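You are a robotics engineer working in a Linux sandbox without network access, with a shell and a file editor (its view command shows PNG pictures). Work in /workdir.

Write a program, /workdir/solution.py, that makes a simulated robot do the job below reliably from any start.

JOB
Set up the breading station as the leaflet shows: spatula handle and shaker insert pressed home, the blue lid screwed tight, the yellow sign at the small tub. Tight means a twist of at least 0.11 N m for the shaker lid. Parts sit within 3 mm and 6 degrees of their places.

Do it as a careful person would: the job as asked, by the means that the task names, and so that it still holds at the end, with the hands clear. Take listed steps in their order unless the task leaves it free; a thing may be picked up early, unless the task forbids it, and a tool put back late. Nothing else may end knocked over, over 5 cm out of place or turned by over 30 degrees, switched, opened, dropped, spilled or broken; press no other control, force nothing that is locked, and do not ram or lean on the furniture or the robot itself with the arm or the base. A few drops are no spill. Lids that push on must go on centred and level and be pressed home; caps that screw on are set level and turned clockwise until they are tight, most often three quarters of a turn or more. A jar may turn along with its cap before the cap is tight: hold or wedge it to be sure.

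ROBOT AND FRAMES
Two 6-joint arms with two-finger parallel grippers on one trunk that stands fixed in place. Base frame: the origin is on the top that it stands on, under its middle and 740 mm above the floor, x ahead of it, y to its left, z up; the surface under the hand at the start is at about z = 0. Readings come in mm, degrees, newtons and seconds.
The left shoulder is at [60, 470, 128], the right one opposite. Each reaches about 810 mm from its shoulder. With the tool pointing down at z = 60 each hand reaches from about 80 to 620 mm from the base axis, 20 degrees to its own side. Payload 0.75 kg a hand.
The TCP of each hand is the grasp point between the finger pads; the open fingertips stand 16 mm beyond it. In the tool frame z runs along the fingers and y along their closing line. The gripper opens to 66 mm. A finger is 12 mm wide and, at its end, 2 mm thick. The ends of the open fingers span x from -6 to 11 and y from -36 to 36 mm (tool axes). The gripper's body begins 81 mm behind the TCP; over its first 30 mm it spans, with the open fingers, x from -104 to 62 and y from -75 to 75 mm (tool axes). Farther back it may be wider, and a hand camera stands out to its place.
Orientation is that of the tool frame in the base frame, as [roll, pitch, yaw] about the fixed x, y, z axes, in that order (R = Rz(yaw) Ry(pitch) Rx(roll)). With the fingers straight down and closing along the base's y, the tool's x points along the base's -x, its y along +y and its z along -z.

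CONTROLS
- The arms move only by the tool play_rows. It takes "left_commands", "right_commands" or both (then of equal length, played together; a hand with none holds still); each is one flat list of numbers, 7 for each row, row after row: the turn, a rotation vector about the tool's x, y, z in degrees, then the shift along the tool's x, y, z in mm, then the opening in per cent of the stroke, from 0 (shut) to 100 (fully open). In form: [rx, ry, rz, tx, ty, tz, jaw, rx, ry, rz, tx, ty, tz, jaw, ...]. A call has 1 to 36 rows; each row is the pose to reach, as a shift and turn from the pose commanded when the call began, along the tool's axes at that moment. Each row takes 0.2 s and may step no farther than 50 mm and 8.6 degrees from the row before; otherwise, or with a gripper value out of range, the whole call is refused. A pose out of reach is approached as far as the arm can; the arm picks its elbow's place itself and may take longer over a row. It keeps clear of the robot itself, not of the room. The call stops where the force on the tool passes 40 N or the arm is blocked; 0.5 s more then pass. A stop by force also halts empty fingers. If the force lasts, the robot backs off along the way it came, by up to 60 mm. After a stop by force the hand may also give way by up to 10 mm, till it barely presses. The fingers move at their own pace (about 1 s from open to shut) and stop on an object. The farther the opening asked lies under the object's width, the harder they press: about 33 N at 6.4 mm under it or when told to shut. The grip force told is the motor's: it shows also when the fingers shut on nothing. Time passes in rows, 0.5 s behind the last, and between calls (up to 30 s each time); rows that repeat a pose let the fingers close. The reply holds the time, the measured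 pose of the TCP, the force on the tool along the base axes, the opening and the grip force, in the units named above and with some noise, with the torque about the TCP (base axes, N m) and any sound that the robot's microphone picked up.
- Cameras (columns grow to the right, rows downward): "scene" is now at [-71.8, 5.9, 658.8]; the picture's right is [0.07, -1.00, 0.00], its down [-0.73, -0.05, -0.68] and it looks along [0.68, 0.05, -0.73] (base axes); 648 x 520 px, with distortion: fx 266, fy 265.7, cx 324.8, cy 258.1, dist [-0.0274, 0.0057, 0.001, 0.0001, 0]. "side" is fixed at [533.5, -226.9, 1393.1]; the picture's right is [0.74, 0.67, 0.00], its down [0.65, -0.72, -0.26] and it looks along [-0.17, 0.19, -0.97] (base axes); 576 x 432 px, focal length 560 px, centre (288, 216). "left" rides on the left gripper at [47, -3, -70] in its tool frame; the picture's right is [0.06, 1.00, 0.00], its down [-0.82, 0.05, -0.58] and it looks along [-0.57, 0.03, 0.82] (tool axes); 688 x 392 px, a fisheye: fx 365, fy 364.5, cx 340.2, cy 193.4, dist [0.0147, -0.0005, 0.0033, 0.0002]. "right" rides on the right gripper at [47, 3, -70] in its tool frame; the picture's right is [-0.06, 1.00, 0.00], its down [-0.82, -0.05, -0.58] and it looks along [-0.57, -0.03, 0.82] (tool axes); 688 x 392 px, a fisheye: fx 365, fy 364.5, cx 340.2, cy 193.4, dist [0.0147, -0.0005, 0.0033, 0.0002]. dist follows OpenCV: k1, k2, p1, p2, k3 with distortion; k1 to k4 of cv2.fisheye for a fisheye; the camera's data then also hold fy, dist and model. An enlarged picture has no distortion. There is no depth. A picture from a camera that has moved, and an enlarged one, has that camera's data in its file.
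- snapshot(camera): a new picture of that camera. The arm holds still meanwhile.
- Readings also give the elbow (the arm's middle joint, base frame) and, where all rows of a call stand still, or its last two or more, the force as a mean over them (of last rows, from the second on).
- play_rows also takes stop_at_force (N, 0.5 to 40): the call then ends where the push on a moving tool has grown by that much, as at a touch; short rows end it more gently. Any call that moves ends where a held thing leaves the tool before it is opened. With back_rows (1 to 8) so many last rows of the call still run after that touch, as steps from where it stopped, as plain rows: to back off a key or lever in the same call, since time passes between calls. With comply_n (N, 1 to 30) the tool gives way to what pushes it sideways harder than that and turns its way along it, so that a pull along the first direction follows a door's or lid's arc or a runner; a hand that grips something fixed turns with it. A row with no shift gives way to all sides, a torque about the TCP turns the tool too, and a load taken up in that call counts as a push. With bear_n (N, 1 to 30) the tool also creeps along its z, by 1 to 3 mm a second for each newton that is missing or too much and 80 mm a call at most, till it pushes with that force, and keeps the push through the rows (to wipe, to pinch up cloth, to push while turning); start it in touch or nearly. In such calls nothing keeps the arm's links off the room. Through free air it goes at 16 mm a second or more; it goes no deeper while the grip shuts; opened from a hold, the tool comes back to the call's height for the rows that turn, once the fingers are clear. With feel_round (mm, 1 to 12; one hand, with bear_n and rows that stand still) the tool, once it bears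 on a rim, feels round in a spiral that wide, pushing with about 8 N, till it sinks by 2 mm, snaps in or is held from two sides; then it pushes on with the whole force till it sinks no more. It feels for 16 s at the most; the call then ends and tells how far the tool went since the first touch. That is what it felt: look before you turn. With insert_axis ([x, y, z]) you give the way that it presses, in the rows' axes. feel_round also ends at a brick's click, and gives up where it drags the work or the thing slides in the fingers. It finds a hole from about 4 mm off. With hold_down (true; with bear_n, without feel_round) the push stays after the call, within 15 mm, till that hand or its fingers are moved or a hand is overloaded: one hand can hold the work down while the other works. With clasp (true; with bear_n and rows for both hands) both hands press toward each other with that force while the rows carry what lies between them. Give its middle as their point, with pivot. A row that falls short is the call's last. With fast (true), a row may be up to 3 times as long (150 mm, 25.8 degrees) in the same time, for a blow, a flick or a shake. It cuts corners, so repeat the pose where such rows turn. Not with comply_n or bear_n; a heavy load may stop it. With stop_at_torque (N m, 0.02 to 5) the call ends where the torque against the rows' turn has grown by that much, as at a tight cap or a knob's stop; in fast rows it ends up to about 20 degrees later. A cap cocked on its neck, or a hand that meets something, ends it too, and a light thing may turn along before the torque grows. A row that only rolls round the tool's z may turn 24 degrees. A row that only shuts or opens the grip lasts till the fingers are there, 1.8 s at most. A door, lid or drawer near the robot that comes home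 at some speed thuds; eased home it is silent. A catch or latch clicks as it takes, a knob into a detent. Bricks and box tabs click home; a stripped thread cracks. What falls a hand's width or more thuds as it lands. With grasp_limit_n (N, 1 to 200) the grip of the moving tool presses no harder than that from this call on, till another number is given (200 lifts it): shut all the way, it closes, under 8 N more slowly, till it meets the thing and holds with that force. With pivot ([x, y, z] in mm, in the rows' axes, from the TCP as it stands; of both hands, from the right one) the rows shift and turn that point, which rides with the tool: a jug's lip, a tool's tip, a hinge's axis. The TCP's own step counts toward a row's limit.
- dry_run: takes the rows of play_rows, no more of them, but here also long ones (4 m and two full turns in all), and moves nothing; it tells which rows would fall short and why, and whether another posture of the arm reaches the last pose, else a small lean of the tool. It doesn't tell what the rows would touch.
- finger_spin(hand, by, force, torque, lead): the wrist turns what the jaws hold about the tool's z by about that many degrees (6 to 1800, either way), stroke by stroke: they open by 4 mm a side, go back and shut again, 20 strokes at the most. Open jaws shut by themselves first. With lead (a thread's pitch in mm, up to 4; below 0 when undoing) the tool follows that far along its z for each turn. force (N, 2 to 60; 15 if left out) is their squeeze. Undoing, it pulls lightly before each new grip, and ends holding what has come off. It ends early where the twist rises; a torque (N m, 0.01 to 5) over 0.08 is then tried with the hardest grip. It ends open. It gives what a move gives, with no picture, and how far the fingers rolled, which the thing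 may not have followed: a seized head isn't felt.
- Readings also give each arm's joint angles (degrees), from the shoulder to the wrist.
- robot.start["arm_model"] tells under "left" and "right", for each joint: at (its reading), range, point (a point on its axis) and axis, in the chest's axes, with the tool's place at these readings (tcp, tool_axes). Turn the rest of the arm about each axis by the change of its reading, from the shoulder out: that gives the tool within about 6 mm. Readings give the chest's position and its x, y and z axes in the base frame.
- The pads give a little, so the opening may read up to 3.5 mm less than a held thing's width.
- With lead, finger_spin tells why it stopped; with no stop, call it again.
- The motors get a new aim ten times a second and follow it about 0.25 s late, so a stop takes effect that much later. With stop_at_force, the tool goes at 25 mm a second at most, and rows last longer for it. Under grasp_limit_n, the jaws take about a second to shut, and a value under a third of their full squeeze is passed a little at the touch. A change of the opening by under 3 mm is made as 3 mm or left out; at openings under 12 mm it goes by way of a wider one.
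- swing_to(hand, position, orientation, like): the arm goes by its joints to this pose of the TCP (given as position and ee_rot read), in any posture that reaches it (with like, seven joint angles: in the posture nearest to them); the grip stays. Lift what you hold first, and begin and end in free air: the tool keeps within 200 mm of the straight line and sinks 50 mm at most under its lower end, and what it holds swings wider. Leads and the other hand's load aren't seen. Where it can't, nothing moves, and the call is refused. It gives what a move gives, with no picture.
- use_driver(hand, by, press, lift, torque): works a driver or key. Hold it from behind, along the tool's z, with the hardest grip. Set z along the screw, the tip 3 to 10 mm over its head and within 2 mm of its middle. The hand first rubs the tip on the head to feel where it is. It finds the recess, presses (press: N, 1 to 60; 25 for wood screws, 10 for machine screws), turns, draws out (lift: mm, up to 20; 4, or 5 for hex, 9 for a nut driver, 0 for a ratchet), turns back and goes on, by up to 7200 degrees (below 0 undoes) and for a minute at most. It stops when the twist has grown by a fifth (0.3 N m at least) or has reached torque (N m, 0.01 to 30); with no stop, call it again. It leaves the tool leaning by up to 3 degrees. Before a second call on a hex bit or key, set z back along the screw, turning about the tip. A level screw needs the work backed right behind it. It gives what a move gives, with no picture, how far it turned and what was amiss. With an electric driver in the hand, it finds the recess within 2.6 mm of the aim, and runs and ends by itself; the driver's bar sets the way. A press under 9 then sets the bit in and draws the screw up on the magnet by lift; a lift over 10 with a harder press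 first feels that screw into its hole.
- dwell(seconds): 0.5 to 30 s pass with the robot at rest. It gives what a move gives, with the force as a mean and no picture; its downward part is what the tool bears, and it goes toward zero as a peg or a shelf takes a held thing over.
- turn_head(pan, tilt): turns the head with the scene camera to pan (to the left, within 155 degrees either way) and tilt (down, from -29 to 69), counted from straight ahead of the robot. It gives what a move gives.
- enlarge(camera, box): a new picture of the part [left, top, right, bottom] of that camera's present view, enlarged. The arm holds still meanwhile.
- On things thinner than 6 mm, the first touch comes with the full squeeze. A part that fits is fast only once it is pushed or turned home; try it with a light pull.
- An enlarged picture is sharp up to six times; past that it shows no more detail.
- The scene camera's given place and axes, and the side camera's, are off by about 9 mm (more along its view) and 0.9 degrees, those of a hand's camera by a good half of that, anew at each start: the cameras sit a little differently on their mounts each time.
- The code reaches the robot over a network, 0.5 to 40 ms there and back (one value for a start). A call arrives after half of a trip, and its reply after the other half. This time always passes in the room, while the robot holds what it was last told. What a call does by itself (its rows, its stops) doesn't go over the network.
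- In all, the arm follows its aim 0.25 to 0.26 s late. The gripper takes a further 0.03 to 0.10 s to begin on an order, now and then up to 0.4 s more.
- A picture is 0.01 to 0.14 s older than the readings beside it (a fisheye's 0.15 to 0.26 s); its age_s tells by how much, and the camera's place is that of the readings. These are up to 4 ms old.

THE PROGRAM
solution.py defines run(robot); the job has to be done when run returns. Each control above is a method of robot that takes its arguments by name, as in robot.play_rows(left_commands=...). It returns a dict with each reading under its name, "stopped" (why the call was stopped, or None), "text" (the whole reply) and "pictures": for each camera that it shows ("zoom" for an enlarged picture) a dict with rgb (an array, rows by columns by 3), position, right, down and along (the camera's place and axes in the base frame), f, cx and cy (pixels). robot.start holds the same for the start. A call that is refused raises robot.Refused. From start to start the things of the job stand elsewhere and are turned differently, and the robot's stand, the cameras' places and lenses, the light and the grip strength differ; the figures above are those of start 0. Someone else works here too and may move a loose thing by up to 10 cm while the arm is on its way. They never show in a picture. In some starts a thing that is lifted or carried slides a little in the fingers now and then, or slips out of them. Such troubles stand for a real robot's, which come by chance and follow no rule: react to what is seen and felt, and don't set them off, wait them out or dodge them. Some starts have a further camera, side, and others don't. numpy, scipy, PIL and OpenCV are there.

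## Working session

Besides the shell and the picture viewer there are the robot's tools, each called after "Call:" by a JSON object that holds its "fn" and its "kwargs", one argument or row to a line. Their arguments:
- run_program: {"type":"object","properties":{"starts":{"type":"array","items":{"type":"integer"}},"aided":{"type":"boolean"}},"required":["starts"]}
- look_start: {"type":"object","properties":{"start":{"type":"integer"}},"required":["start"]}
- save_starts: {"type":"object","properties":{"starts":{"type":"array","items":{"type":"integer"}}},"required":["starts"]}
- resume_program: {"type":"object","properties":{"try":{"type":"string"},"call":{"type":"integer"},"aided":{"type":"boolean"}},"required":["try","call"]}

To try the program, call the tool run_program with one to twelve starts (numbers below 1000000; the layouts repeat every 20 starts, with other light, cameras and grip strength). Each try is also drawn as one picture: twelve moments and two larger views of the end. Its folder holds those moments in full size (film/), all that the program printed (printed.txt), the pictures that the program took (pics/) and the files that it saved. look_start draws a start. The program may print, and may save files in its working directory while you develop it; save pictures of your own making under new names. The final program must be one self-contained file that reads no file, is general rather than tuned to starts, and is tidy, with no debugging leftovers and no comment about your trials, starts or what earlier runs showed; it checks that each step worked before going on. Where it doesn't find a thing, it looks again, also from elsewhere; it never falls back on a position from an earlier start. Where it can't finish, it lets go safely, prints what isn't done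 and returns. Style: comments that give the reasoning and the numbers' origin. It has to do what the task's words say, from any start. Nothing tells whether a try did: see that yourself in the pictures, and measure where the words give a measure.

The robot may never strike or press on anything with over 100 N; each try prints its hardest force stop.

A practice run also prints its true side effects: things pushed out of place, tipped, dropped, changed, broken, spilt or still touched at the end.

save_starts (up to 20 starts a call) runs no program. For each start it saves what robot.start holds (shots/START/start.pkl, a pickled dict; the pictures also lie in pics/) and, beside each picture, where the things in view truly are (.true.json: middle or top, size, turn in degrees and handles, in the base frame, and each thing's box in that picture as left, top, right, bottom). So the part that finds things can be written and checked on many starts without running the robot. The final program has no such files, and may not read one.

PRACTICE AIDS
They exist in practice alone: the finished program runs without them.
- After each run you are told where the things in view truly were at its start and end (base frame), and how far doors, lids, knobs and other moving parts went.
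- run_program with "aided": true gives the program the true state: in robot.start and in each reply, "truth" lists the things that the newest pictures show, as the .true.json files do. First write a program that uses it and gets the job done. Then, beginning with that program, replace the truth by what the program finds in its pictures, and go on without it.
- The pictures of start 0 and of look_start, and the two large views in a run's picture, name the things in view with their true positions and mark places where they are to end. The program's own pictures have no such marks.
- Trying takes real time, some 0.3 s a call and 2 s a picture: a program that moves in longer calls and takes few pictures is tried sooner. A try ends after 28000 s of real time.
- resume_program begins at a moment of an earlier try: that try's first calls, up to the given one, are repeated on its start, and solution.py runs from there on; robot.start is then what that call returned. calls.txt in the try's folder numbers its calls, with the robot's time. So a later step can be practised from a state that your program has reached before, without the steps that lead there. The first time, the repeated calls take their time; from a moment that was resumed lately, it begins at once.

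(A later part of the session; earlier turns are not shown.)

```bash
cd /workdir && cat src/a_geom.py src/b_shapes.py src/c_models.py
```

```text
import copy
import functools
import itertools

import cv2
import numpy as np
from scipy.spatial.transform import Rotation

X, Y, Z = np.eye(3)


# ---------------------------------------------------------------------------------------------
# Poses are 4 x 4 matrices in mm; angles are in degrees.
# ---------------------------------------------------------------------------------------------

def unit(v):
    v = np.asarray(v, float)
    return v / np.maximum(np.linalg.norm(v, axis=-1, keepdims=True), 1e-12)


def turn(vector):
    """Rotation matrix of a rotation vector in degrees."""
    return cv2.Rodrigues(np.radians(np.asarray(vector, float)))[0]


def turn_of(matrix):
    return Rotation.from_matrix(matrix[:3, :3]).as_rotvec(degrees=True)


def pose(position=(0, 0, 0), rotation=(0, 0, 0)):
    out = np.eye(4)
    rotation = np.asarray(rotation, float)
    out[:3, :3] = rotation if rotation.ndim == 2 else turn(rotation)
    out[:3, 3] = position
    return out


def flat_pose(x, y, z, yaw):
    return pose((x, y, z), Z * yaw)


def inverse(frame):
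    return pose(-frame[:3, :3].T @ frame[:3, 3], frame[:3, :3].T)


def apply(frame, points):
    return np.asarray(points, float) @ frame[:3, :3].T + frame[:3, 3]


def shifted(frame, shift):
    return pose(frame[:3, 3] + shift, frame[:3, :3])


def yaw_of(frame):
    return np.degrees(np.arctan2(frame[1, 0], frame[0, 0]))


def tilt_of(frame):
    return np.degrees(np.arccos(np.clip(frame[2, 2], -1, 1)))


def wrap(angle, period=360.0):
    return (np.asarray(angle) + period / 2) % period - period / 2


def difference(a, b):
    """Shift and turn (base axes) that take pose a to pose b."""
    return np.r_[b[:3, 3] - a[:3, 3], turn_of(b[:3, :3] @ a[:3, :3].T)]


def moved(frame, step):
    """The pose shifted by step[:3] and turned about its own origin by step[3:] (base axes)."""
    return pose(frame[:3, 3] + step[:3], turn(step[3:]) @ frame[:3, :3])


def between(a, b, share):
    return moved(a, difference(a, b) * share)


def carried(arm):
    """How a small shift and turn of a frame shows at a point that lies arm away from its origin."""
    out = np.eye(6)
    out[:3, 3:] = -np.radians(np.cross(np.eye(3), arm))
    return out


def in_axes(frame):
    """Takes a shift and turn from a frame's own axes to those that the frame is given in."""
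    return np.kron(np.eye(2), frame[:3, :3])


def tool_down(position, yaw=0.0, lean=0.0):
    """Fingers down, the camera side facing away from the heading yaw; lean tips the fingers toward it."""
    return pose(position, turn(Z * yaw) @ turn(Y * (180.0 - lean)))


class Kinematics:
    """One arm as six joints: heading, shoulder, elbow, forearm roll, wrist pitch, wrist roll."""

    def __init__(self, model, chest):
        real = [0, 1, 3, 4, 5, 6]  # the third entry of the readings is a placeholder
        points = np.array(model["point"], float)
        self.sign = np.where([1, 0, 0, 1, 0, 1], np.sign(model["axis"][0][2]), 1.0)
        self.limits = np.sort(np.array(model["range"], float)[real] * self.sign[:, None], axis=1)
        self.shoulder = points[1] + chest
        upper = points[3] - points[1]
        self.upper = np.linalg.norm(upper)
        self.crook = np.degrees(np.arccos(upper[2] / self.upper))
        heading = turn(Z * model["at"][0] * self.sign[0]) @ X
        self.crook = np.copysign(self.crook, upper @ heading) - model["at"][1]
        self.fore = np.linalg.norm(points[5] - points[3])
        self.hand = np.linalg.norm(np.array(model["tcp"]) - points[5])

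    def chain(self, q):
        """Tool pose, and a point on each joint's axis with that axis."""
        heading = turn(Z * q[0])
        elbow = self.shoulder + heading @ turn(Y * (q[1] + self.crook)) @ Z * self.upper
        fore = heading @ turn(Y * (q[1] + q[2] - 90))
        wrist = elbow + fore[:, 0] * self.fore
        rolled = fore @ turn(X * q[3])
        hand = rolled @ turn(Y * q[4]) @ turn(X * q[5])
        tool = pose(wrist + hand[:, 0] * self.hand, np.c_[-hand[:, 2], hand[:, 1], hand[:, 0]])
        points = np.array([self.shoulder, self.shoulder, elbow, wrist, wrist, wrist])
        axes = np.array([Z, heading[:, 1], heading[:, 1], fore[:, 0], rolled[:, 1], hand[:, 0]])
        return tool, points, axes

    def tool(self, q):
        return self.chain(q)[0]

    def jacobian(self, q):
        """Tool shift (mm) and turn (degrees) for one degree of each joint."""
        tool, points, axes = self.chain(q)
        return np.r_[np.radians(np.cross(axes, tool[:3, 3] - points)).T, axes.T]

    def joints(self, tool):
        """Joint angles with the elbow up and the wrist bent forward; beyond its length the arm is straight."""
        wrist = tool[:3, 3] - tool[:3, 2] * self.hand - self.shoulder
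        span = np.clip(np.linalg.norm(wrist), 50, self.upper + self.fore - 0.01)
        at_shoulder = np.arccos((self.upper ** 2 + span ** 2 - self.fore ** 2) / (2 * self.upper * span))
        at_elbow = np.arccos((self.upper ** 2 + self.fore ** 2 - span ** 2) / (2 * self.upper * self.fore))
        q0 = np.degrees(np.arctan2(wrist[1], wrist[0]))
        q1 = np.degrees(np.arccos(unit(wrist)[2]) - at_shoulder) - self.crook
        q2 = 180 - np.degrees(at_elbow) + self.crook
        m = (turn(Z * q0) @ turn(Y * (q1 + q2 - 90))).T @ np.c_[tool[:3, 2], tool[:3, 1], -tool[:3, 0]]
        wrist_angles = [np.arctan2(m[1, 0], -m[2, 0]), np.arccos(np.clip(m[0, 0], -1, 1)),
                        np.arctan2(m[0, 1], m[0, 2])]
        return np.r_[q0, q1, q2, np.degrees(wrist_angles)]


# ---------------------------------------------------------------------------------------------
# Shapes: faces (to tell what hides what) and edges (to lay over the pictures).
# ---------------------------------------------------------------------------------------------

def rect(width, depth, z, x=0.0, y=0.0, corner=0.0):
    """A level rectangle's outline, counter-clockwise; corner rounds it."""
    signs = np.array([[1, 1], [-1, 1], [-1, -1], [1, -1]])
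    arcs = np.radians(np.arange(4)[:, None] * 90 + (np.linspace(0, 90, 5) if corner else np.zeros(1)))
    flat = signs[:, None] * [width / 2 - corner, depth / 2 - corner] + corner * np.stack([np.cos(arcs), np.sin(arcs)], -1)
    flat = flat.reshape(-1, 2) + [x, y]
    return np.c_[flat, np.full(len(flat), z)]


def circle(radius, z, x=0.0, y=0.0, sides=40):
    angle = np.arange(sides) * 2 * np.pi / sides
    return np.c_[x + radius * np.cos(angle), y + radius * np.sin(angle), np.full(sides, z)]


class Shape:
    """Skins stretched over outlines. Each edge knows its two faces' normals and two weights: how far
    to trust it as an outline against what lies behind, and as a crease between two faces in view."""

    def __init__(self):
        self.faces = np.zeros((0, 4, 3))
        self.edges = np.zeros((0, 2, 3))
        self.normals = np.zeros((0, 2, 3))
        self.trust = np.zeros((0, 2))

    def skin(self, rings, trust=None, sides=None, solid=True):
        """rings run up the outside, over the top and down the inside; trust has a pair for each ring,
        sides one for each band between two rings."""
        rings = np.array(rings, float)
        count = rings.shape[1]
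        trust = [(0, 0)] * len(rings) if trust is None else trust
        sides = [(0, 0)] * (len(rings) - 1) if sides is None else sides
        ahead = np.roll(rings, -1, axis=1)
        quads = np.stack([rings[:-1], ahead[:-1], ahead[1:], rings[1:]], axis=2)
        normal = unit(np.cross(quads[:, :, 2] - quads[:, :, 0], quads[:, :, 3] - quads[:, :, 1]))
        capped = np.concatenate([np.tile(-Z, (1, count, 1)), normal, np.tile(Z, (1, count, 1))])
        for k, pair in enumerate(trust):
            self.lines(rings[k], ahead[k], capped[k], capped[k + 1], pair)
        for k, pair in enumerate(sides):
            self.lines(rings[k], rings[k + 1], np.roll(normal[k], 1, axis=0), normal[k], pair)
        if solid:
            caps = [np.stack([np.tile(r.mean(0), (count // 2, 1)), r[::2], r[1::2], np.roll(r, -2, axis=0)[::2]], 1)
                    for r in (rings[0][::-1], rings[-1])]
            self.faces = np.concatenate([self.faces, quads.reshape(-1, 4, 3)] + caps)
        return self

    def lines(self, starts, ends, first, second, pair):
        if max(pair) > 0:
            self.edges = np.concatenate([self.edges, np.stack([starts, ends], 1)])
            both = np.stack([np.broadcast_to(n, np.shape(starts)) for n in (first, second)], 1)
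            self.normals = np.concatenate([self.normals, both])
            self.trust = np.concatenate([self.trust, np.tile(pair, (len(starts), 1))])
        return self

    def mark(self, ring, pair):
        """An outline that is seen on a level face."""
        return self.lines(ring, np.roll(ring, -1, axis=0), Z, Z, pair)


SHARP, FAINT, OUTLINE, UNSEEN = (1.0, 1.0), (1.0, 0.4), (1.0, 0.0), (0.0, 0.0)


# Blocks stand for things and arms where only their bulk matters: eight corners, two outlines of four.

SIDES = np.array([[0, 3, 2, 1], [4, 5, 6, 7], [0, 1, 5, 4], [1, 2, 6, 5], [2, 3, 7, 6], [3, 0, 4, 7]])


def block(width, depth, bottom, top, x=0.0, y=0.0):
    return np.r_[rect(width, depth, bottom, x, y), rect(width, depth, top, x, y)]


def beam(start, end, side, width, height):
    along = unit(end - start)
    frame = pose(start, np.c_[side, np.cross(along, side), along])
    return apply(frame, block(width, height, 0, np.linalg.norm(end - start)))


def walls(lower, upper, thickness):
    """Four blocks along the sides of a box that is open at the top."""
    out = []
    for k in range(4):
        ends = [k, (k + 1) % 4]
        inward = thickness * np.cross(Z, unit(lower[ends[1]] - lower[k]))
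        out.append(np.concatenate([np.r_[ring[ends], ring[ends[::-1]] + inward] for ring in (lower, upper)]))
    return out


def faces_of(blocks):
    return np.asarray(blocks)[:, SIDES].reshape(-1, 4, 3)


def least_gap(first, second, enough=40.0):
    """The least distance between two sets of blocks, by separating axes; below 0 they overlap."""
    apart = np.maximum(first.min(1)[:, None] - second.max(1), second.min(1) - first.max(1)[:, None]).max(2)
    near = np.nonzero(apart < enough)
    if not len(near[0]):
        return enough
    pairs = np.stack([first[near[0]], second[near[1]]])
    faces = pairs[:, :, SIDES]
    normals = np.cross(faces[..., 2, :] - faces[..., 0, :], faces[..., 3, :] - faces[..., 1, :])
    edges = pairs[:, :, [1, 3, 4]] - pairs[:, :, :1]
    crossed = np.cross(edges[0][:, :, None], edges[1][:, None]).reshape(-1, 9, 3) + 1e-9
    spans = unit(np.concatenate([normals[0], normals[1], crossed], axis=1)) @ pairs.transpose(0, 1, 3, 2)
    low, high = spans.min(3), spans.max(3)
    return min(enough, np.maximum(np.maximum(low[0] - high[1], low[1] - high[0]).max(1), apart[near]).min())


# ---------------------------------------------------------------------------------------------
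# The things of the job. All sizes were measured from close-up pictures of them. Each thing's origin
# is the middle of its foot, and its x runs along its longer side.
# ---------------------------------------------------------------------------------------------

BOARD_TOP, TRAY_FLOOR = 12.0, 4.0
# Middle (x, y), outer size, top and wall of each holder on the board and each stand on the trays.
HOLDERS = {
    "spatula head": (-85.2, 84.0, 58.0, 20.9, 54.0, 4.5),
    "shaker": (74.3, 83.8, 59.9, 59.9, 35.6, 4.5),
    "small tub": (-82.1, -18.3, 107.2, 107.2, 19.3, 4.4),
    "large tub": (74.3, -18.4, 132.2, 132.2, 19.3, 4.4),
    "yellow sign": (-82.1, -101.7, 58.8, 13.6, 23.8, 3.9),
    "orange sign": (74.2, -101.7, 58.8, 13.6, 23.8, 3.9),
}
STANDS = {
    "utensil tray": [(62.1, -21.2, 58.1, 19.0, 40.0, 4.0), (70.3, 100.0, 24.0, 16.0, 43.5, 4.0)],
    "tub tray": [(75.0, -100.2, 60.2, 14.6, 14.0, 4.0), (75.0, -20.0, 60.2, 14.6, 14.0, 4.0)],
}


class Thing:
    """period is the turn about z after which it looks the same, 0 for a round thing."""

    def __init__(self, shape, blocks, period):
        self.shape, self.blocks, self.period = shape, np.array(blocks), period
        corners = self.blocks.reshape(-1, 3)
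        self.low, self.high = corners.min(0), corners.max(0)
        self.middle = (self.low + self.high) / 2
        self.corners = block(*(self.high - self.low)[:2], self.low[2], self.high[2], *self.middle[:2])


def add_holder(shape, holder, foot, wall_trust, top_trust, throat_trust):
    x, y, width, depth, top, wall = holder
    chamfer = 2.2
    rings = [rect(width - 2 * inset, depth - 2 * inset, z, x, y)
             for inset, z in ((0, foot), (0, top), (wall - chamfer, top), (wall, top - chamfer), (wall, foot))]
    shape.skin(rings, [wall_trust, top_trust, (throat_trust[0], 0.2 * throat_trust[1]), throat_trust, UNSEEN],
               [wall_trust, UNSEEN, UNSEEN, UNSEEN])
    return walls(rings[0], rings[1], wall)


def make_board():
    # The board and its holders' walls are wood on wood; only the grey rims stand out well.
    shape, blocks = Shape().skin([rect(310, 230, 0), rect(310, 230, BOARD_TOP)]), [block(310, 230, 0, BOARD_TOP)]
    for holder in HOLDERS.values():
        blocks += add_holder(shape, holder, BOARD_TOP, (0.15, 0), SHARP, SHARP)
    return Thing(shape, blocks, 360)


def make_tray(stands):
    rings = [rect(241 - inset, 331 - inset, z, corner=12) for inset, z in ((4, 8.7), (0, 12.7), (4, 14.7))]
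    shape = Shape().skin(rings, [UNSEEN, (0.5, 0.5), UNSEEN], solid=False)
    blocks = [block(241, 331, 0, TRAY_FLOOR)] + walls(rect(241, 331, 0), rect(241, 331, 14), 6)
    for stand in stands:
        blocks += add_holder(shape, stand, TRAY_FLOOR, OUTLINE, FAINT, UNSEEN)
    return Thing(shape, blocks, 360)


def make_leaflet():
    # A sheet that leans back by 30 degrees on its stand.
    sheet = np.array([[[210, y + 3, z], [-210, y + 3, z], [-210, y, z], [210, y, z]] for y, z in ((-98, 1), (55, 265))], float)
    bulk = np.r_[rect(420, 193, 0), rect(420, 44, 265, y=75)]
    return Thing(Shape().skin(sheet, [OUTLINE, SHARP], [SHARP]), [bulk], 360)


def make_head():
    shape = Shape().skin([rect(47.6, 10.9, 0), rect(47.6, 10.9, 55)], [OUTLINE, UNSEEN], [FAINT])
    top = np.array([[23.8, 5.45], [7.45, 5.45], [7.45, 6.0]])  # it is a little thicker round the socket
    top = np.r_[top, top[::-1] * [-1, 1]]
    shape.skin([np.c_[np.r_[top, -top], np.full(12, z)] for z in (55, 75)], [UNSEEN, FAINT], [OUTLINE])
    return Thing(shape.mark(rect(14.9, 6.4, 75), SHARP), [block(47.6, 10.9, 0, 75)], 180)


def make_bar(width, depth, height):
    shape = Shape().skin([rect(width, depth, 0), rect(width, depth, height)], [OUTLINE, FAINT], [OUTLINE])
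    return Thing(shape, [block(width, depth, 0, height)], 180)


def make_shaker():
    shape = Shape().skin([rect(side, side, z, corner=2) for side, z in ((49.5, 0), (49.5, 63), (40, 71.8))],
                         [OUTLINE] * 3, [OUTLINE] * 2)
    neck = [(19.7, 71.8), (19.7, 81.5), (18.6, 82.6), (16, 82.6), (16, 89.4), (14.9, 90.5), (12.9, 90.5)]
    shape.skin([circle(*ring) for ring in neck], [OUTLINE, (1, 0.3), (1, 0.3), (0.5, 0.2), (1, 0.3), (1, 0.3), SHARP],
               [OUTLINE, OUTLINE, UNSEEN, OUTLINE, OUTLINE, UNSEEN])
    return Thing(shape, [block(49.5, 49.5, 0, 68), block(34, 34, 68, 90.5)], 90)


def make_insert():
    shape = Shape().skin([circle(19.5, 0), circle(19.5, 9.6), circle(18.7, 10.4)], [OUTLINE, (1, 0.2), (1, 0.5)], [OUTLINE, UNSEEN])
    return Thing(shape.mark(circle(2.7, 10.4, sides=12), SHARP), [block(36, 36, 0, 10.4)], 0)


def make_lid():
    shape = Shape().skin([circle(24.6, 0), circle(24.6, 24)], [OUTLINE, FAINT], [OUTLINE])
    return Thing(shape, [block(46, 46, 0, 24)], 0)


def make_sifter():
    shape = Shape().skin([rect(112.7, 112.7, 0), rect(112.7, 112.7, 8.6)], [(0.5, 0), SHARP], [OUTLINE])
    knob = [(5.1, 8.6), (5.1, 38.3), (7.9, 38.3), (11.2, 41.4), (11.2, 53.8), (7.9, 58)]
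    shape.skin([circle(*ring, sides=24) for ring in knob], [UNSEEN] * 2 + [OUTLINE] * 4, [OUTLINE, UNSEEN] + [OUTLINE] * 3)
    return Thing(shape.mark(rect(104, 104, 8.6), (0.5, 0.5)), [block(112.7, 112.7, 0, 8.6), block(22, 22, 8.6, 58)], 90)


def make_tub(side, height):
    # Clear plastic hides nothing. The walls, 2.7 thick, draw in by 4.5 toward the foot.
    rings = [rect(side - 9, side - 9, 6, corner=12), rect(side, side, height, corner=12),
             rect(side - 5.4, side - 5.4, height, corner=9.3), rect(side - 24.7, side - 24.7, 2.5, corner=9.4)]
    shape = Shape().skin(rings, [OUTLINE, FAINT, OUTLINE, (0.5, 0.5)], [OUTLINE, UNSEEN, UNSEEN], solid=False)
    foot = side - 10
    return Thing(shape, [block(foot, foot, 0, 2.5)] + walls(rect(foot, foot, 0), rect(side, side, height), 2.7), 90)


THINGS = {
    "board": make_board(), "leaflet": make_leaflet(), **{name: make_tray(stands) for name, stands in STANDS.items()},
    "spatula head": make_head(), "spatula handle": make_bar(14, 6, 170),
    "shaker": make_shaker(), "insert": make_insert(), "lid": make_lid(), "sifter": make_sifter(),
    "small tub": make_tub(105, 44), "large tub": make_tub(130, 50),
    "yellow sign": make_bar(50, 5, 42), "orange sign": make_bar(50, 5, 42),
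}
# Their colours in the pictures, as red against green and yellow against blue (see Picture).
TINTS = {
    "utensil tray": (0.02, 0.08), "tub tray": (0.0, 0.05), "leaflet": (0.03, 0.1), "spatula head": (1.2, 0.6),
    "spatula handle": (0.37, 0.77), "shaker": (0.0, 0.39), "insert": (0.03, 0.1), "lid": (-0.4, -0.55),
    "sifter": (0.03, 0.1), "yellow sign": (0.15, 0.92), "orange sign": (0.52, 0.84),
}


# ---------------------------------------------------------------------------------------------
# The gripper, in the tool's axes.
# ---------------------------------------------------------------------------------------------

STROKE, TIP = 66.0, 16.0
# Cross-sections of a finger as its camera shows them: z, least and most x, inner and outer face from the jaw's opening.
FINGER = [(-66, -23, 27, 2, 22), (-50, -21, 29, 2, 22), (-41, -19, 21, 1.7, 21), (-28, -15.1, 17.8, 3.1, 18.6), (TIP, -1.5, 8.9, -0.1, 0.3)]
# Rail, camera, motor bracket and wrist; together they fill the span that is given for the gripper's body.
BODY = np.array([block(60, 150, -115, -81), block(48, 56, -115, -58, x=48), block(104, 70, -140, -83, x=-52), block(80, 80, -235, -115)])


def finger_rings(opening, side):
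    return [rect(high - low, outer - inner, z, (high + low) / 2, side * (opening + inner + outer) / 2)
            for z, low, high, inner, outer in FINGER]


@functools.lru_cache(maxsize=8)
def finger_shape(opening):
    shape = Shape()
    for side in (1, -1):
        shape.skin(finger_rings(opening, side), [UNSEEN] * 4 + [OUTLINE], [UNSEEN] * 3 + [OUTLINE])
    return shape


@functools.cache
def finger_blocks(opening):
    out = []
    for side in (1, -1):
        rings = finger_rings(opening, side)
        out += [np.r_[rings[3], rings[4]], np.r_[rings[1], rings[3]], np.r_[rings[1] - 31 * Z, rings[1]]]
    return np.array(out)
```

```bash
cd /workdir && cat src/d_vision.py src/e_belief.py
```

```text
# ---------------------------------------------------------------------------------------------
# Vision: a shape's edges are laid over a picture and moved till they lie on the picture's edges.
# ---------------------------------------------------------------------------------------------

class Lens:
    def __init__(self, data):
        axes = np.c_[data["right"], data["down"], data["along"]]
        self.stated = pose(data["position"], Rotation.from_matrix(axes).as_matrix())
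        self.focal = np.array([data["f"], data.get("fy", data["f"])])
        self.centre = np.array([data["cx"], data["cy"]]) - 0.5  # array indices count from a pixel's middle
        self.model, self.dist = data.get("model"), data.get("dist")
        self.size = np.array(data["rgb"].shape[1::-1])

    def project(self, points):
        """Pixels of points given in the camera's axes."""
        x, y, z = points[..., 0], points[..., 1], points[..., 2]
        if self.model == "fisheye":
            radius = np.sqrt(x * x + y * y) + 1e-9
            angle = np.arctan2(radius, z)
            square = np.minimum(angle * angle, 2.0)
            k = [float(v) for v in self.dist]
            scale = angle * (1 + square * (k[0] + square * (k[1] + square * (k[2] + square * k[3])))) / radius
            x, y = x * scale, y * scale
        else:
            z = np.maximum(z, 1.0)
            x, y = x / z, y / z
            if self.model == "radial":
                k1, k2, p1, p2 = (float(v) for v in self.dist[:4])
                square = x * x + y * y
                scale = 1 + square * (k1 + square * k2)
                x, y = (x * scale + 2 * p1 * x * y + p2 * (square + 2 * x * x),
                        y * scale + 2 * p2 * x * y + p1 * (square + 2 * y * y))
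        return np.stack([x * float(self.focal[0]) + float(self.centre[0]), y * float(self.focal[1]) + float(self.centre[1])], -1)

    def inside(self, pixels, margin=3):
        return ((pixels >= margin) & (pixels <= self.size - 1 - margin)).all(-1)


class Picture(Lens):
    BINS = 8  # directions in which edges are told apart

    def __init__(self, data):
        super().__init__(data)
        self.rgb = data["rgb"]  #DBG
        # Logarithms make an edge equally strong in light and in shade; the offset keeps the grain of dark parts down.
        red, green, blue = cv2.split(np.log(cv2.GaussianBlur(data["rgb"].astype(np.float32), (0, 0), 0.9) + 25))
        self.colour = cv2.merge([(red + green + blue) / 3, 1.2 * (red - green), 1.2 * ((red + green) / 2 - blue)])
        self.slopes = [cv2.Sobel(self.colour, cv2.CV_32F, *order, scale=0.125) for order in ((1, 0), (0, 1))]
        self.grain = max(float(np.median(np.linalg.norm(self.slopes[0][::3, ::3], axis=2))), 0.002)
        self.maps = {}

    def likeness(self, strength):
        """0 to 1: how far a colour slope stands out of the grain."""
        return strength ** 2 / (strength ** 2 + (3 * self.grain + 0.004) ** 2)

    def edge_map(self, cell):
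        """For each direction, how much of an edge lies within about one cell (a power of two, in pixels)."""
        if cell not in self.maps:
            if cell == 1:
                dx, dy = self.slopes
                xx, xy, yy = (cv2.transform(a * b, np.ones((1, 3), np.float32)) for a, b in ((dx, dx), (dx, dy), (dy, dy)))
                layers = []
                for k in range(self.BINS):
                    angle = 2 * np.pi * k / self.BINS
                    lead = (xx - yy) * float(np.cos(angle)) + xy * float(2 * np.sin(angle))
                    aligned = np.maximum(lead, 0) / (xx + yy + 1e-9)
                    layers.append((self.likeness(np.sqrt(xx + yy)) * aligned ** 3 * 255).astype(np.uint8))
                peaks = np.array(layers)
            else:
                self.edge_map(cell // 2)
                finer = self.maps[cell // 2][0]
                finer = np.pad(finer, ((0, 0), (0, finer.shape[1] % 2), (0, finer.shape[2] % 2)))
                peaks = np.maximum(np.maximum(finer[:, ::2, ::2], finer[:, 1::2, ::2]),
                                   np.maximum(finer[:, ::2, 1::2], finer[:, 1::2, 1::2]))
            soft = np.array([cv2.GaussianBlur(layer, (3, 3), 0.7) for layer in peaks])
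            # The border stands for all that lies outside the picture: neither for nor against a match.
            self.maps[cell] = peaks, np.pad(soft, ((0, 0), (1, 1), (1, 1)), constant_values=int(soft.mean()) + 25)
        return self.maps[cell][1]

    def edginess(self, pixels, ways, cell):
        """0 to 1 for each pixel: whether an edge that runs its way lies within about one cell."""
        layers = self.edge_map(cell)
        _, rows, columns = layers.shape
        layer = np.rint(np.arctan2(ways[..., 0], -ways[..., 1]) * (self.BINS / np.pi)).astype(np.int32) % self.BINS
        column = np.clip((pixels[..., 0] + 0.5) / cell + 1, 0, columns - 1).astype(np.int32)
        row = np.clip((pixels[..., 1] + 0.5) / cell + 1, 0, rows - 1).astype(np.int32)
        return layers.take((layer * rows + row) * columns + column) / np.float32(255)

    def sample(self, image, pixels):
        pixels = pixels.astype(np.float32)
        return cv2.remap(image, pixels[..., 0], pixels[..., 1], cv2.INTER_LINEAR, borderMode=cv2.BORDER_REPLICATE)

    def tinted(self, tint):
        """0 to 1 for each pixel: how near it is to a colour. Shade and glare change a colour's strength most."""
        whiten = np.linalg.inv(root_of(np.diag([0.09, 0.13]) ** 2 + 0.05 * np.outer(tint, tint)))
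        off = cv2.transform(self.colour, np.c_[np.zeros(2), whiten, -whiten @ tint])
        return np.exp(-0.5 * (off[..., 0] ** 2 + off[..., 1] ** 2))

    def nearest_edges(self, pixels, normals, reach):
        """For each pixel, the offset along its normal of the best edge within reach, and that edge's likeness."""
        steps = np.arange(-np.ceil(reach) - 1, np.ceil(reach) + 1.1, 0.5)
        line = pixels[:, None] + steps[:, None] * normals[:, None]
        along = normals[:, None, ::-1] * [1, -1]
        dx, dy = (sum(self.sample(slope, line + k * along) for k in (-2, 0, 2)) / 3 for slope in self.slopes)
        across = np.linalg.norm(dx * normals[:, None, :1] + dy * normals[:, None, 1:], axis=2)
        sideways = np.linalg.norm(dx * along[..., :1] + dy * along[..., 1:], axis=2)
        middle, before, after = across[:, 1:-1], across[:, :-2], across[:, 2:]
        peak = (middle >= before) & (middle > after) & (sideways[:, 1:-1] < 0.7 * middle)
        merit = peak * self.likeness(middle) * middle ** 0.4 * np.exp(-(steps[1:-1] / reach) ** 2 * 1.5)
        rows, best = np.arange(len(pixels)), merit.argmax(1)
        a, b, c = before[rows, best], middle[rows, best], after[rows, best]
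        offsets = steps[1:-1][best] + 0.25 * np.clip((c - a) / np.maximum(2 * b - a - c, 1e-9), -1, 1)
        return offsets, peak[rows, best] * self.likeness(b)


def hidden(points, faces):
    """Which points (camera axes) lie behind one of the faces."""
    rays = unit(points).astype(np.float32)
    normal = unit(np.cross(faces[:, 2] - faces[:, 0], faces[:, 3] - faces[:, 1]))
    height = np.einsum("ij,ij->i", normal, faces[:, 0])
    # Only faces turned to the camera and near the points' line of sight can matter.
    sight = unit(rays.mean(0))
    middles = unit(faces.mean(1))
    spans = np.arccos(np.clip(np.einsum("ijk,ik->ij", unit(faces), middles).min(1), -1, 1))
    near = np.arccos(np.clip(middles @ sight, -1, 1)) < spans + np.arccos(np.clip((rays @ sight).min(), -1, 1))
    keep = near & (height < 0)
    faces, normal, height = faces[keep], normal[keep].astype(np.float32), height[keep].astype(np.float32)
    # The point is brought 0.8 mm nearer, so that the faces it lies on do not hide it.
    behind = (points - 0.8 * rays).astype(np.float32) @ normal.T < height
    for k in range(4):
        behind &= rays @ np.cross(faces[:, k], faces[:, (k + 1) % 4]).T.astype(np.float32) <= 0
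    return behind.any(1)


class Outline:
    """Points on those edges of a shape that a camera sees; poses are the shape's in the camera's axes."""

    def __init__(self, picture, shape, place, screens, count=260, margin=3):
        self.picture = picture
        ends = apply(place, shape.edges)
        facing = np.einsum("ijk,ik->ij", shape.normals @ place[:3, :3].T, unit(ends.mean(1))) < 0
        trust = np.where(facing.all(1), shape.trust[:, 1], shape.trust[:, 0]) * facing.any(1)
        # Candidates lie evenly along the edges, about a millimetre apart; they are thinned out in the picture.
        length = np.linalg.norm(ends[:, 1] - ends[:, 0], axis=1) * (trust > 0)
        run = np.cumsum(length)
        marks = (np.arange(1200) + 0.5) * run[-1] / 1200
        edge = np.minimum(np.searchsorted(run, marks), len(run) - 1)
        share = 1 - (run[edge] - marks) / np.maximum(length[edge], 1e-9)
        way = shape.edges[edge, 1] - shape.edges[edge, 0]
        self.points, self.ways, self.trust = shape.edges[edge, 0] + way * share[:, None], unit(way), trust[edge]
        self.edge, self.share = edge, share
        local = apply(place, self.points)
        pixels = picture.project(local)
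        extent = np.linalg.norm(picture.project(apply(place, self.points + self.ways * 0.1)) - pixels, axis=1) * run[-1] / 120
        extent *= picture.inside(pixels, margin) & (local[:, 2] > 15)
        self.keep(self.spread(extent, 2 * count))
        self.whole = self.trust.sum()
        if len(self.points):
            faces = np.concatenate([apply(place, shape.faces), screens])
            self.keep(np.flatnonzero(~hidden(apply(place, self.points), faces)))
        self.keep(self.spread(np.full(len(self.points), 3.0), count))

    @staticmethod
    def spread(extent, count):
        """Indices of at most count points, at least 3 pixels apart."""
        run = np.cumsum(extent)
        if not len(run) or run[-1] < 3:
            return np.zeros(0, int)
        return np.unique(np.searchsorted(run, np.arange(1.5, run[-1], max(3.0, run[-1] / count))))

    def keep(self, index):
        for name in ("points", "ways", "trust", "edge", "share"):
            setattr(self, name, getattr(self, name)[index])

    def lay(self, place):
        """Pixels, their normals, and how far each moves along its normal per mm and degree of the shape."""
        local = apply(place, self.points)
        pixels = self.picture.project(local)
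        slope = np.stack([self.picture.project(local + axis * 0.01) - pixels for axis in np.eye(3)], -1) * 100
        way = unit(np.einsum("ijk,ik->ij", slope, self.ways @ place[:3, :3].T))
        normals = way[:, ::-1] * [1, -1]
        pull = np.einsum("ij,ijk->ik", normals, slope)
        return pixels, normals, np.c_[pull, np.radians(np.cross(local - place[:3, 3], pull))]

    def weigh(self, place, covariance):
        """Points that alone fix some way of moving, like those on a slot's short ends, count for more."""
        moves = self.lay(place)[2] @ root_of(covariance)
        leverage = np.einsum("ij,ji->i", moves, np.linalg.solve((moves.T * self.trust) @ moves / len(moves) + np.eye(6), moves.T))
        self.worth = self.trust * np.clip((leverage + 0.01) / (np.median(leverage) + 0.01), 0.5, 5.0) ** 0.8
        self.worth /= self.worth.sum()

    def scores(self, place, steps, cell):
        """How well the outline lies on the picture's edges after each of many steps."""
        both = (np.r_[self.points, self.points + self.ways] @ place[:3, :3].T).astype(np.float32)
        count, out = len(self.points), []
        for part in np.array_split(steps, len(steps) // 400 + 1):
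            turns = Rotation.from_rotvec(part[:, 3:], degrees=True).as_matrix().astype(np.float32)
            pixels = self.picture.project(both @ turns.transpose(0, 2, 1) + (place[:3, 3] + part[:, None, :3]).astype(np.float32))
            out.append(self.picture.edginess(pixels[:, :count], pixels[:, count:] - pixels[:, :count], cell) @ self.worth)
        return np.concatenate(out)

    def slid_scores(self, place, shifts, cell, every=1):
        """The same for shifts alone, which is quicker, and from every so many points."""
        local = apply(place, self.points[::every])
        ways = self.picture.project(local + self.ways[::every] @ place[:3, :3].T) - self.picture.project(local)
        pixels = self.picture.project(local.astype(np.float32) + shifts[:, None].astype(np.float32))
        return self.picture.edginess(pixels, ways, cell) @ self.trust[::every] / self.trust[::every].sum()


def root_of(covariance):
    values, vectors = np.linalg.eigh(covariance)
    return vectors * np.sqrt(np.maximum(values, 1e-10))


def search(picture, shape, place, covariance, screens, keep, effort=6000):
    """Steps from the expected pose at which the shape may lie, best first.
    The ways in which the pose is uncertain are tried from coarse to fine."""
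    outline = Outline(picture, shape, place, screens, count=160, margin=-20)
    if len(outline.points) < 12:
        return []
    outline.weigh(place, covariance)
    root = root_of(covariance)
    moves = outline.lay(place)[2] @ root
    _, spread, axes = np.linalg.svd(moves / np.sqrt(len(moves)), full_matrices=False)
    spread = np.maximum(spread, 1e-3)  # pixels per standard deviation
    if spread[0] < 1.2:
        return [np.zeros(6)]
    root = root @ axes.T
    cell = 1
    while cell < 16 and np.prod(np.maximum(5 * spread / cell, 1)) > effort:
        cell *= 2
    random = np.random.default_rng(0)
    count = int(np.clip(1.5 * np.prod(np.maximum(5 * spread / cell, 1)), 150, 5 * effort))
    tries = random.uniform(-1, 1, (count, 6)) * np.where(spread > cell / 4, 3.0, 0.0)
    tries[0] = 0

    def best(tries, cell, number):
        score = outline.scores(place, tries @ root.T, cell) - 0.004 * (tries ** 2).sum(1)
        order, chosen = np.argsort(-score)[:600], []
        while len(order) and len(chosen) < number:
            chosen.append(order[0])
            order = order[np.linalg.norm((tries[order] - tries[order[0]]) * spread, axis=1) > cell + 0.5]
        return tries[chosen], score[chosen]

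    tries, score = best(tries, cell, 30)
    for cell in [c for c in (16, 8, 4, 2, 1) if c <= cell] + [1]:
        jitter = random.normal(size=(len(tries), 50, 6)) * np.minimum(0.6 * cell / spread, 0.8)
        jitter[:, 0] = 0
        tries, score = best((tries[:, None] + jitter).reshape(-1, 6), cell, 10 + cell)
    return [root @ t for t, s in zip(tries[:keep], score[:keep]) if s > score[0] - 0.12]


class Match:
    """A shape drawn onto a picture's edges from a first guess (Gauss-Newton, held by the prior)."""

    def __init__(self, picture, shape, place, covariance, screens, step):
        prior = np.linalg.inv(covariance + 1e-8 * np.eye(6))
        self.step, self.quality, self.merit, self.count = step, 0.0, -1.0, 0
        for reaches in ((4.0, 3.0), (2.5, 2.0, 2.0)):
            outline = Outline(picture, shape, moved(place, self.step), screens)
            if len(outline.points) < 12:
                return
            for reach in reaches:
                pixels, normals, moves = outline.lay(moved(place, self.step))
                offsets, likeness = picture.nearest_edges(pixels, normals, reach)
                # An edge is good to 0.4 pixel, the shapes to 0.15 mm; neighbours err alike, so all count as 40 at most.
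                scatter = np.hypot(0.4, 0.15 * np.linalg.norm(moves[:, :3], axis=1))
                change = np.zeros(6)
                for _ in range(4):
                    agree = 1 / (1 + ((offsets - moves @ change) / np.maximum(scatter, reach / 3)) ** 2) ** 2
                    weight = outline.trust * likeness * agree / scatter ** 2 * min(0.4, 40 / len(moves))
                    self.information = (moves.T * weight) @ moves
                    pull = (moves.T * weight) @ offsets
                    change = np.linalg.solve(self.information + prior, pull - prior @ self.step)
                self.evidence = pull + self.information @ self.step
                self.step = self.step + change
        self.outline, self.offsets, self.weight = outline, offsets - moves @ change, weight
        fits = likeness * np.exp(-0.5 * (self.offsets / (scatter + 0.5)) ** 2)
        self.count = len(moves)
        outline.weigh(place, covariance)
        self.quality = float(fits @ outline.worth)
        self.surprise = float(self.step @ prior @ self.step)
        self.merit = self.quality - 0.004 * self.surprise


def match(picture, shape, place, covariance, screens, keep=4):
    """The best match of a shape near its expected pose, or None if too little of it is in view."""
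    found = [Match(picture, shape, place, covariance, screens, step)
             for step in search(picture, shape, place, covariance, screens, keep)]
    best = max(found, key=lambda m: m.merit, default=None)
    return best if best is not None and best.merit > -1 else None


# ---------------------------------------------------------------------------------------------
# Belief: one Kalman filter over the cameras' mounts, the arms' errors and the things' poses.
# Every picture so also calibrates the arm that took it or that shows in it.
# ---------------------------------------------------------------------------------------------

def scatter_of(*deviations):
    return np.diag(np.square(np.array(deviations, float)))


class Frame:
    """A pose in a parent's axes; its errors are a shift and a turn in those axes."""
    size = 6

    def __init__(self, parent, local):
        self.parent, self.local = parent, local

    def slope(self):
        return np.eye(6)

    def correct(self, step):
        self.local = moved(self.local, step)


class Linkage:
    """The tool in the axes of its arm's foot; its errors are the joints' zeros and two links' lengths."""
    size = 8

    def __init__(self, parent, kinematics):
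        self.parent, self.true = parent, copy.copy(kinematics)
        self.reading, self.zeros = np.zeros(6), np.zeros(6)

    @property
    def joints(self):
        return self.reading + self.zeros

    @property
    def local(self):
        return self.true.tool(self.joints)

    def slope(self):
        links = unit(np.diff(self.true.chain(self.joints)[1][1:4], axis=0))
        return np.c_[self.true.jacobian(self.joints), np.r_[links.T, np.zeros((3, 2))]]

    def correct(self, step):
        self.zeros = self.zeros + step[:6]
        self.true.upper += step[6]
        self.true.fore += step[7]


class Belief:
    def __init__(self):
        self.frames, self.slots, self.covariance = {}, {}, np.zeros((0, 0))

    def put(self, name, frame, scatter):
        """Enters a frame whose errors have nothing to do with any others."""
        if name not in self.slots:
            self.slots[name] = slice(len(self.covariance), len(self.covariance) + frame.size)
            self.covariance = np.pad(self.covariance, (0, frame.size))
        slot = self.slots[name]
        self.covariance[slot], self.covariance[:, slot] = 0, 0
        self.covariance[slot, slot], self.frames[name] = scatter, frame

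    def loosen(self, name, scatter):
        self.covariance[self.slots[name], self.slots[name]] += scatter

    def pose(self, name):
        return np.eye(4) if name is None else self.pose(self.frames[name].parent) @ self.frames[name].local

    def traced(self, name):
        """A frame's pose, and how it depends on all the errors."""
        if name is None:
            return np.eye(4), np.zeros((6, len(self.covariance)))
        frame = self.frames[name]
        parent, slope = self.traced(frame.parent)
        own = parent @ frame.local
        slope = carried(own[:3, 3] - parent[:3, 3]) @ slope
        slope[:, self.slots[name]] += in_axes(parent) @ frame.slope()
        return own, slope

    def relative(self, name, base):
        """The same for one frame as seen from another."""
        (own, slope), (other, other_slope) = self.traced(name), self.traced(base)
        return inverse(other) @ own, in_axes(other).T @ (slope - carried(own[:3, 3] - other[:3, 3]) @ other_slope)

    def scatter(self, name, base):
        slope = self.relative(name, base)[1]
        return slope @ self.covariance @ slope.T

    def hang(self, name, parent):
        """Lets a frame ride with another parent from now on, keeping what is known of it."""
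        local, slope = self.relative(name, parent)
        change = np.eye(len(self.covariance))
        change[self.slots[name]] = slope
        self.covariance, self.frames[name] = change @ self.covariance @ change.T, Frame(parent, local)

    def learn(self, slope, scatter, information, evidence):
        """Takes in a measurement of a relative pose that had the given slope and was expected with that scatter."""
        gain = self.covariance @ slope.T @ np.linalg.inv(np.eye(6) + information @ scatter)
        for name, frame in self.frames.items():
            frame.correct(gain[self.slots[name]] @ evidence)
        shrunk = self.covariance - gain @ information @ slope @ self.covariance
        self.covariance = (shrunk + shrunk.T) / 2

    def assume(self, name, base, expected, scatter):
        """Takes in what is known without looking, such as that a thing stands on the table."""
        local, slope = self.relative(name, base)
        information = np.linalg.inv(scatter)
        self.learn(slope, slope @ self.covariance @ slope.T, information, information @ difference(local, expected))

    def rides_on(self, name, parent):
        return name is not None and (name == parent or self.rides_on(self.frames[name].parent, parent))

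    def things(self):
        return [name for name in THINGS if name in self.frames]

    def blocks(self, names):
        return np.concatenate([np.zeros((0, 8, 3))] + [apply(self.pose(name), THINGS[name].blocks) for name in names])
```

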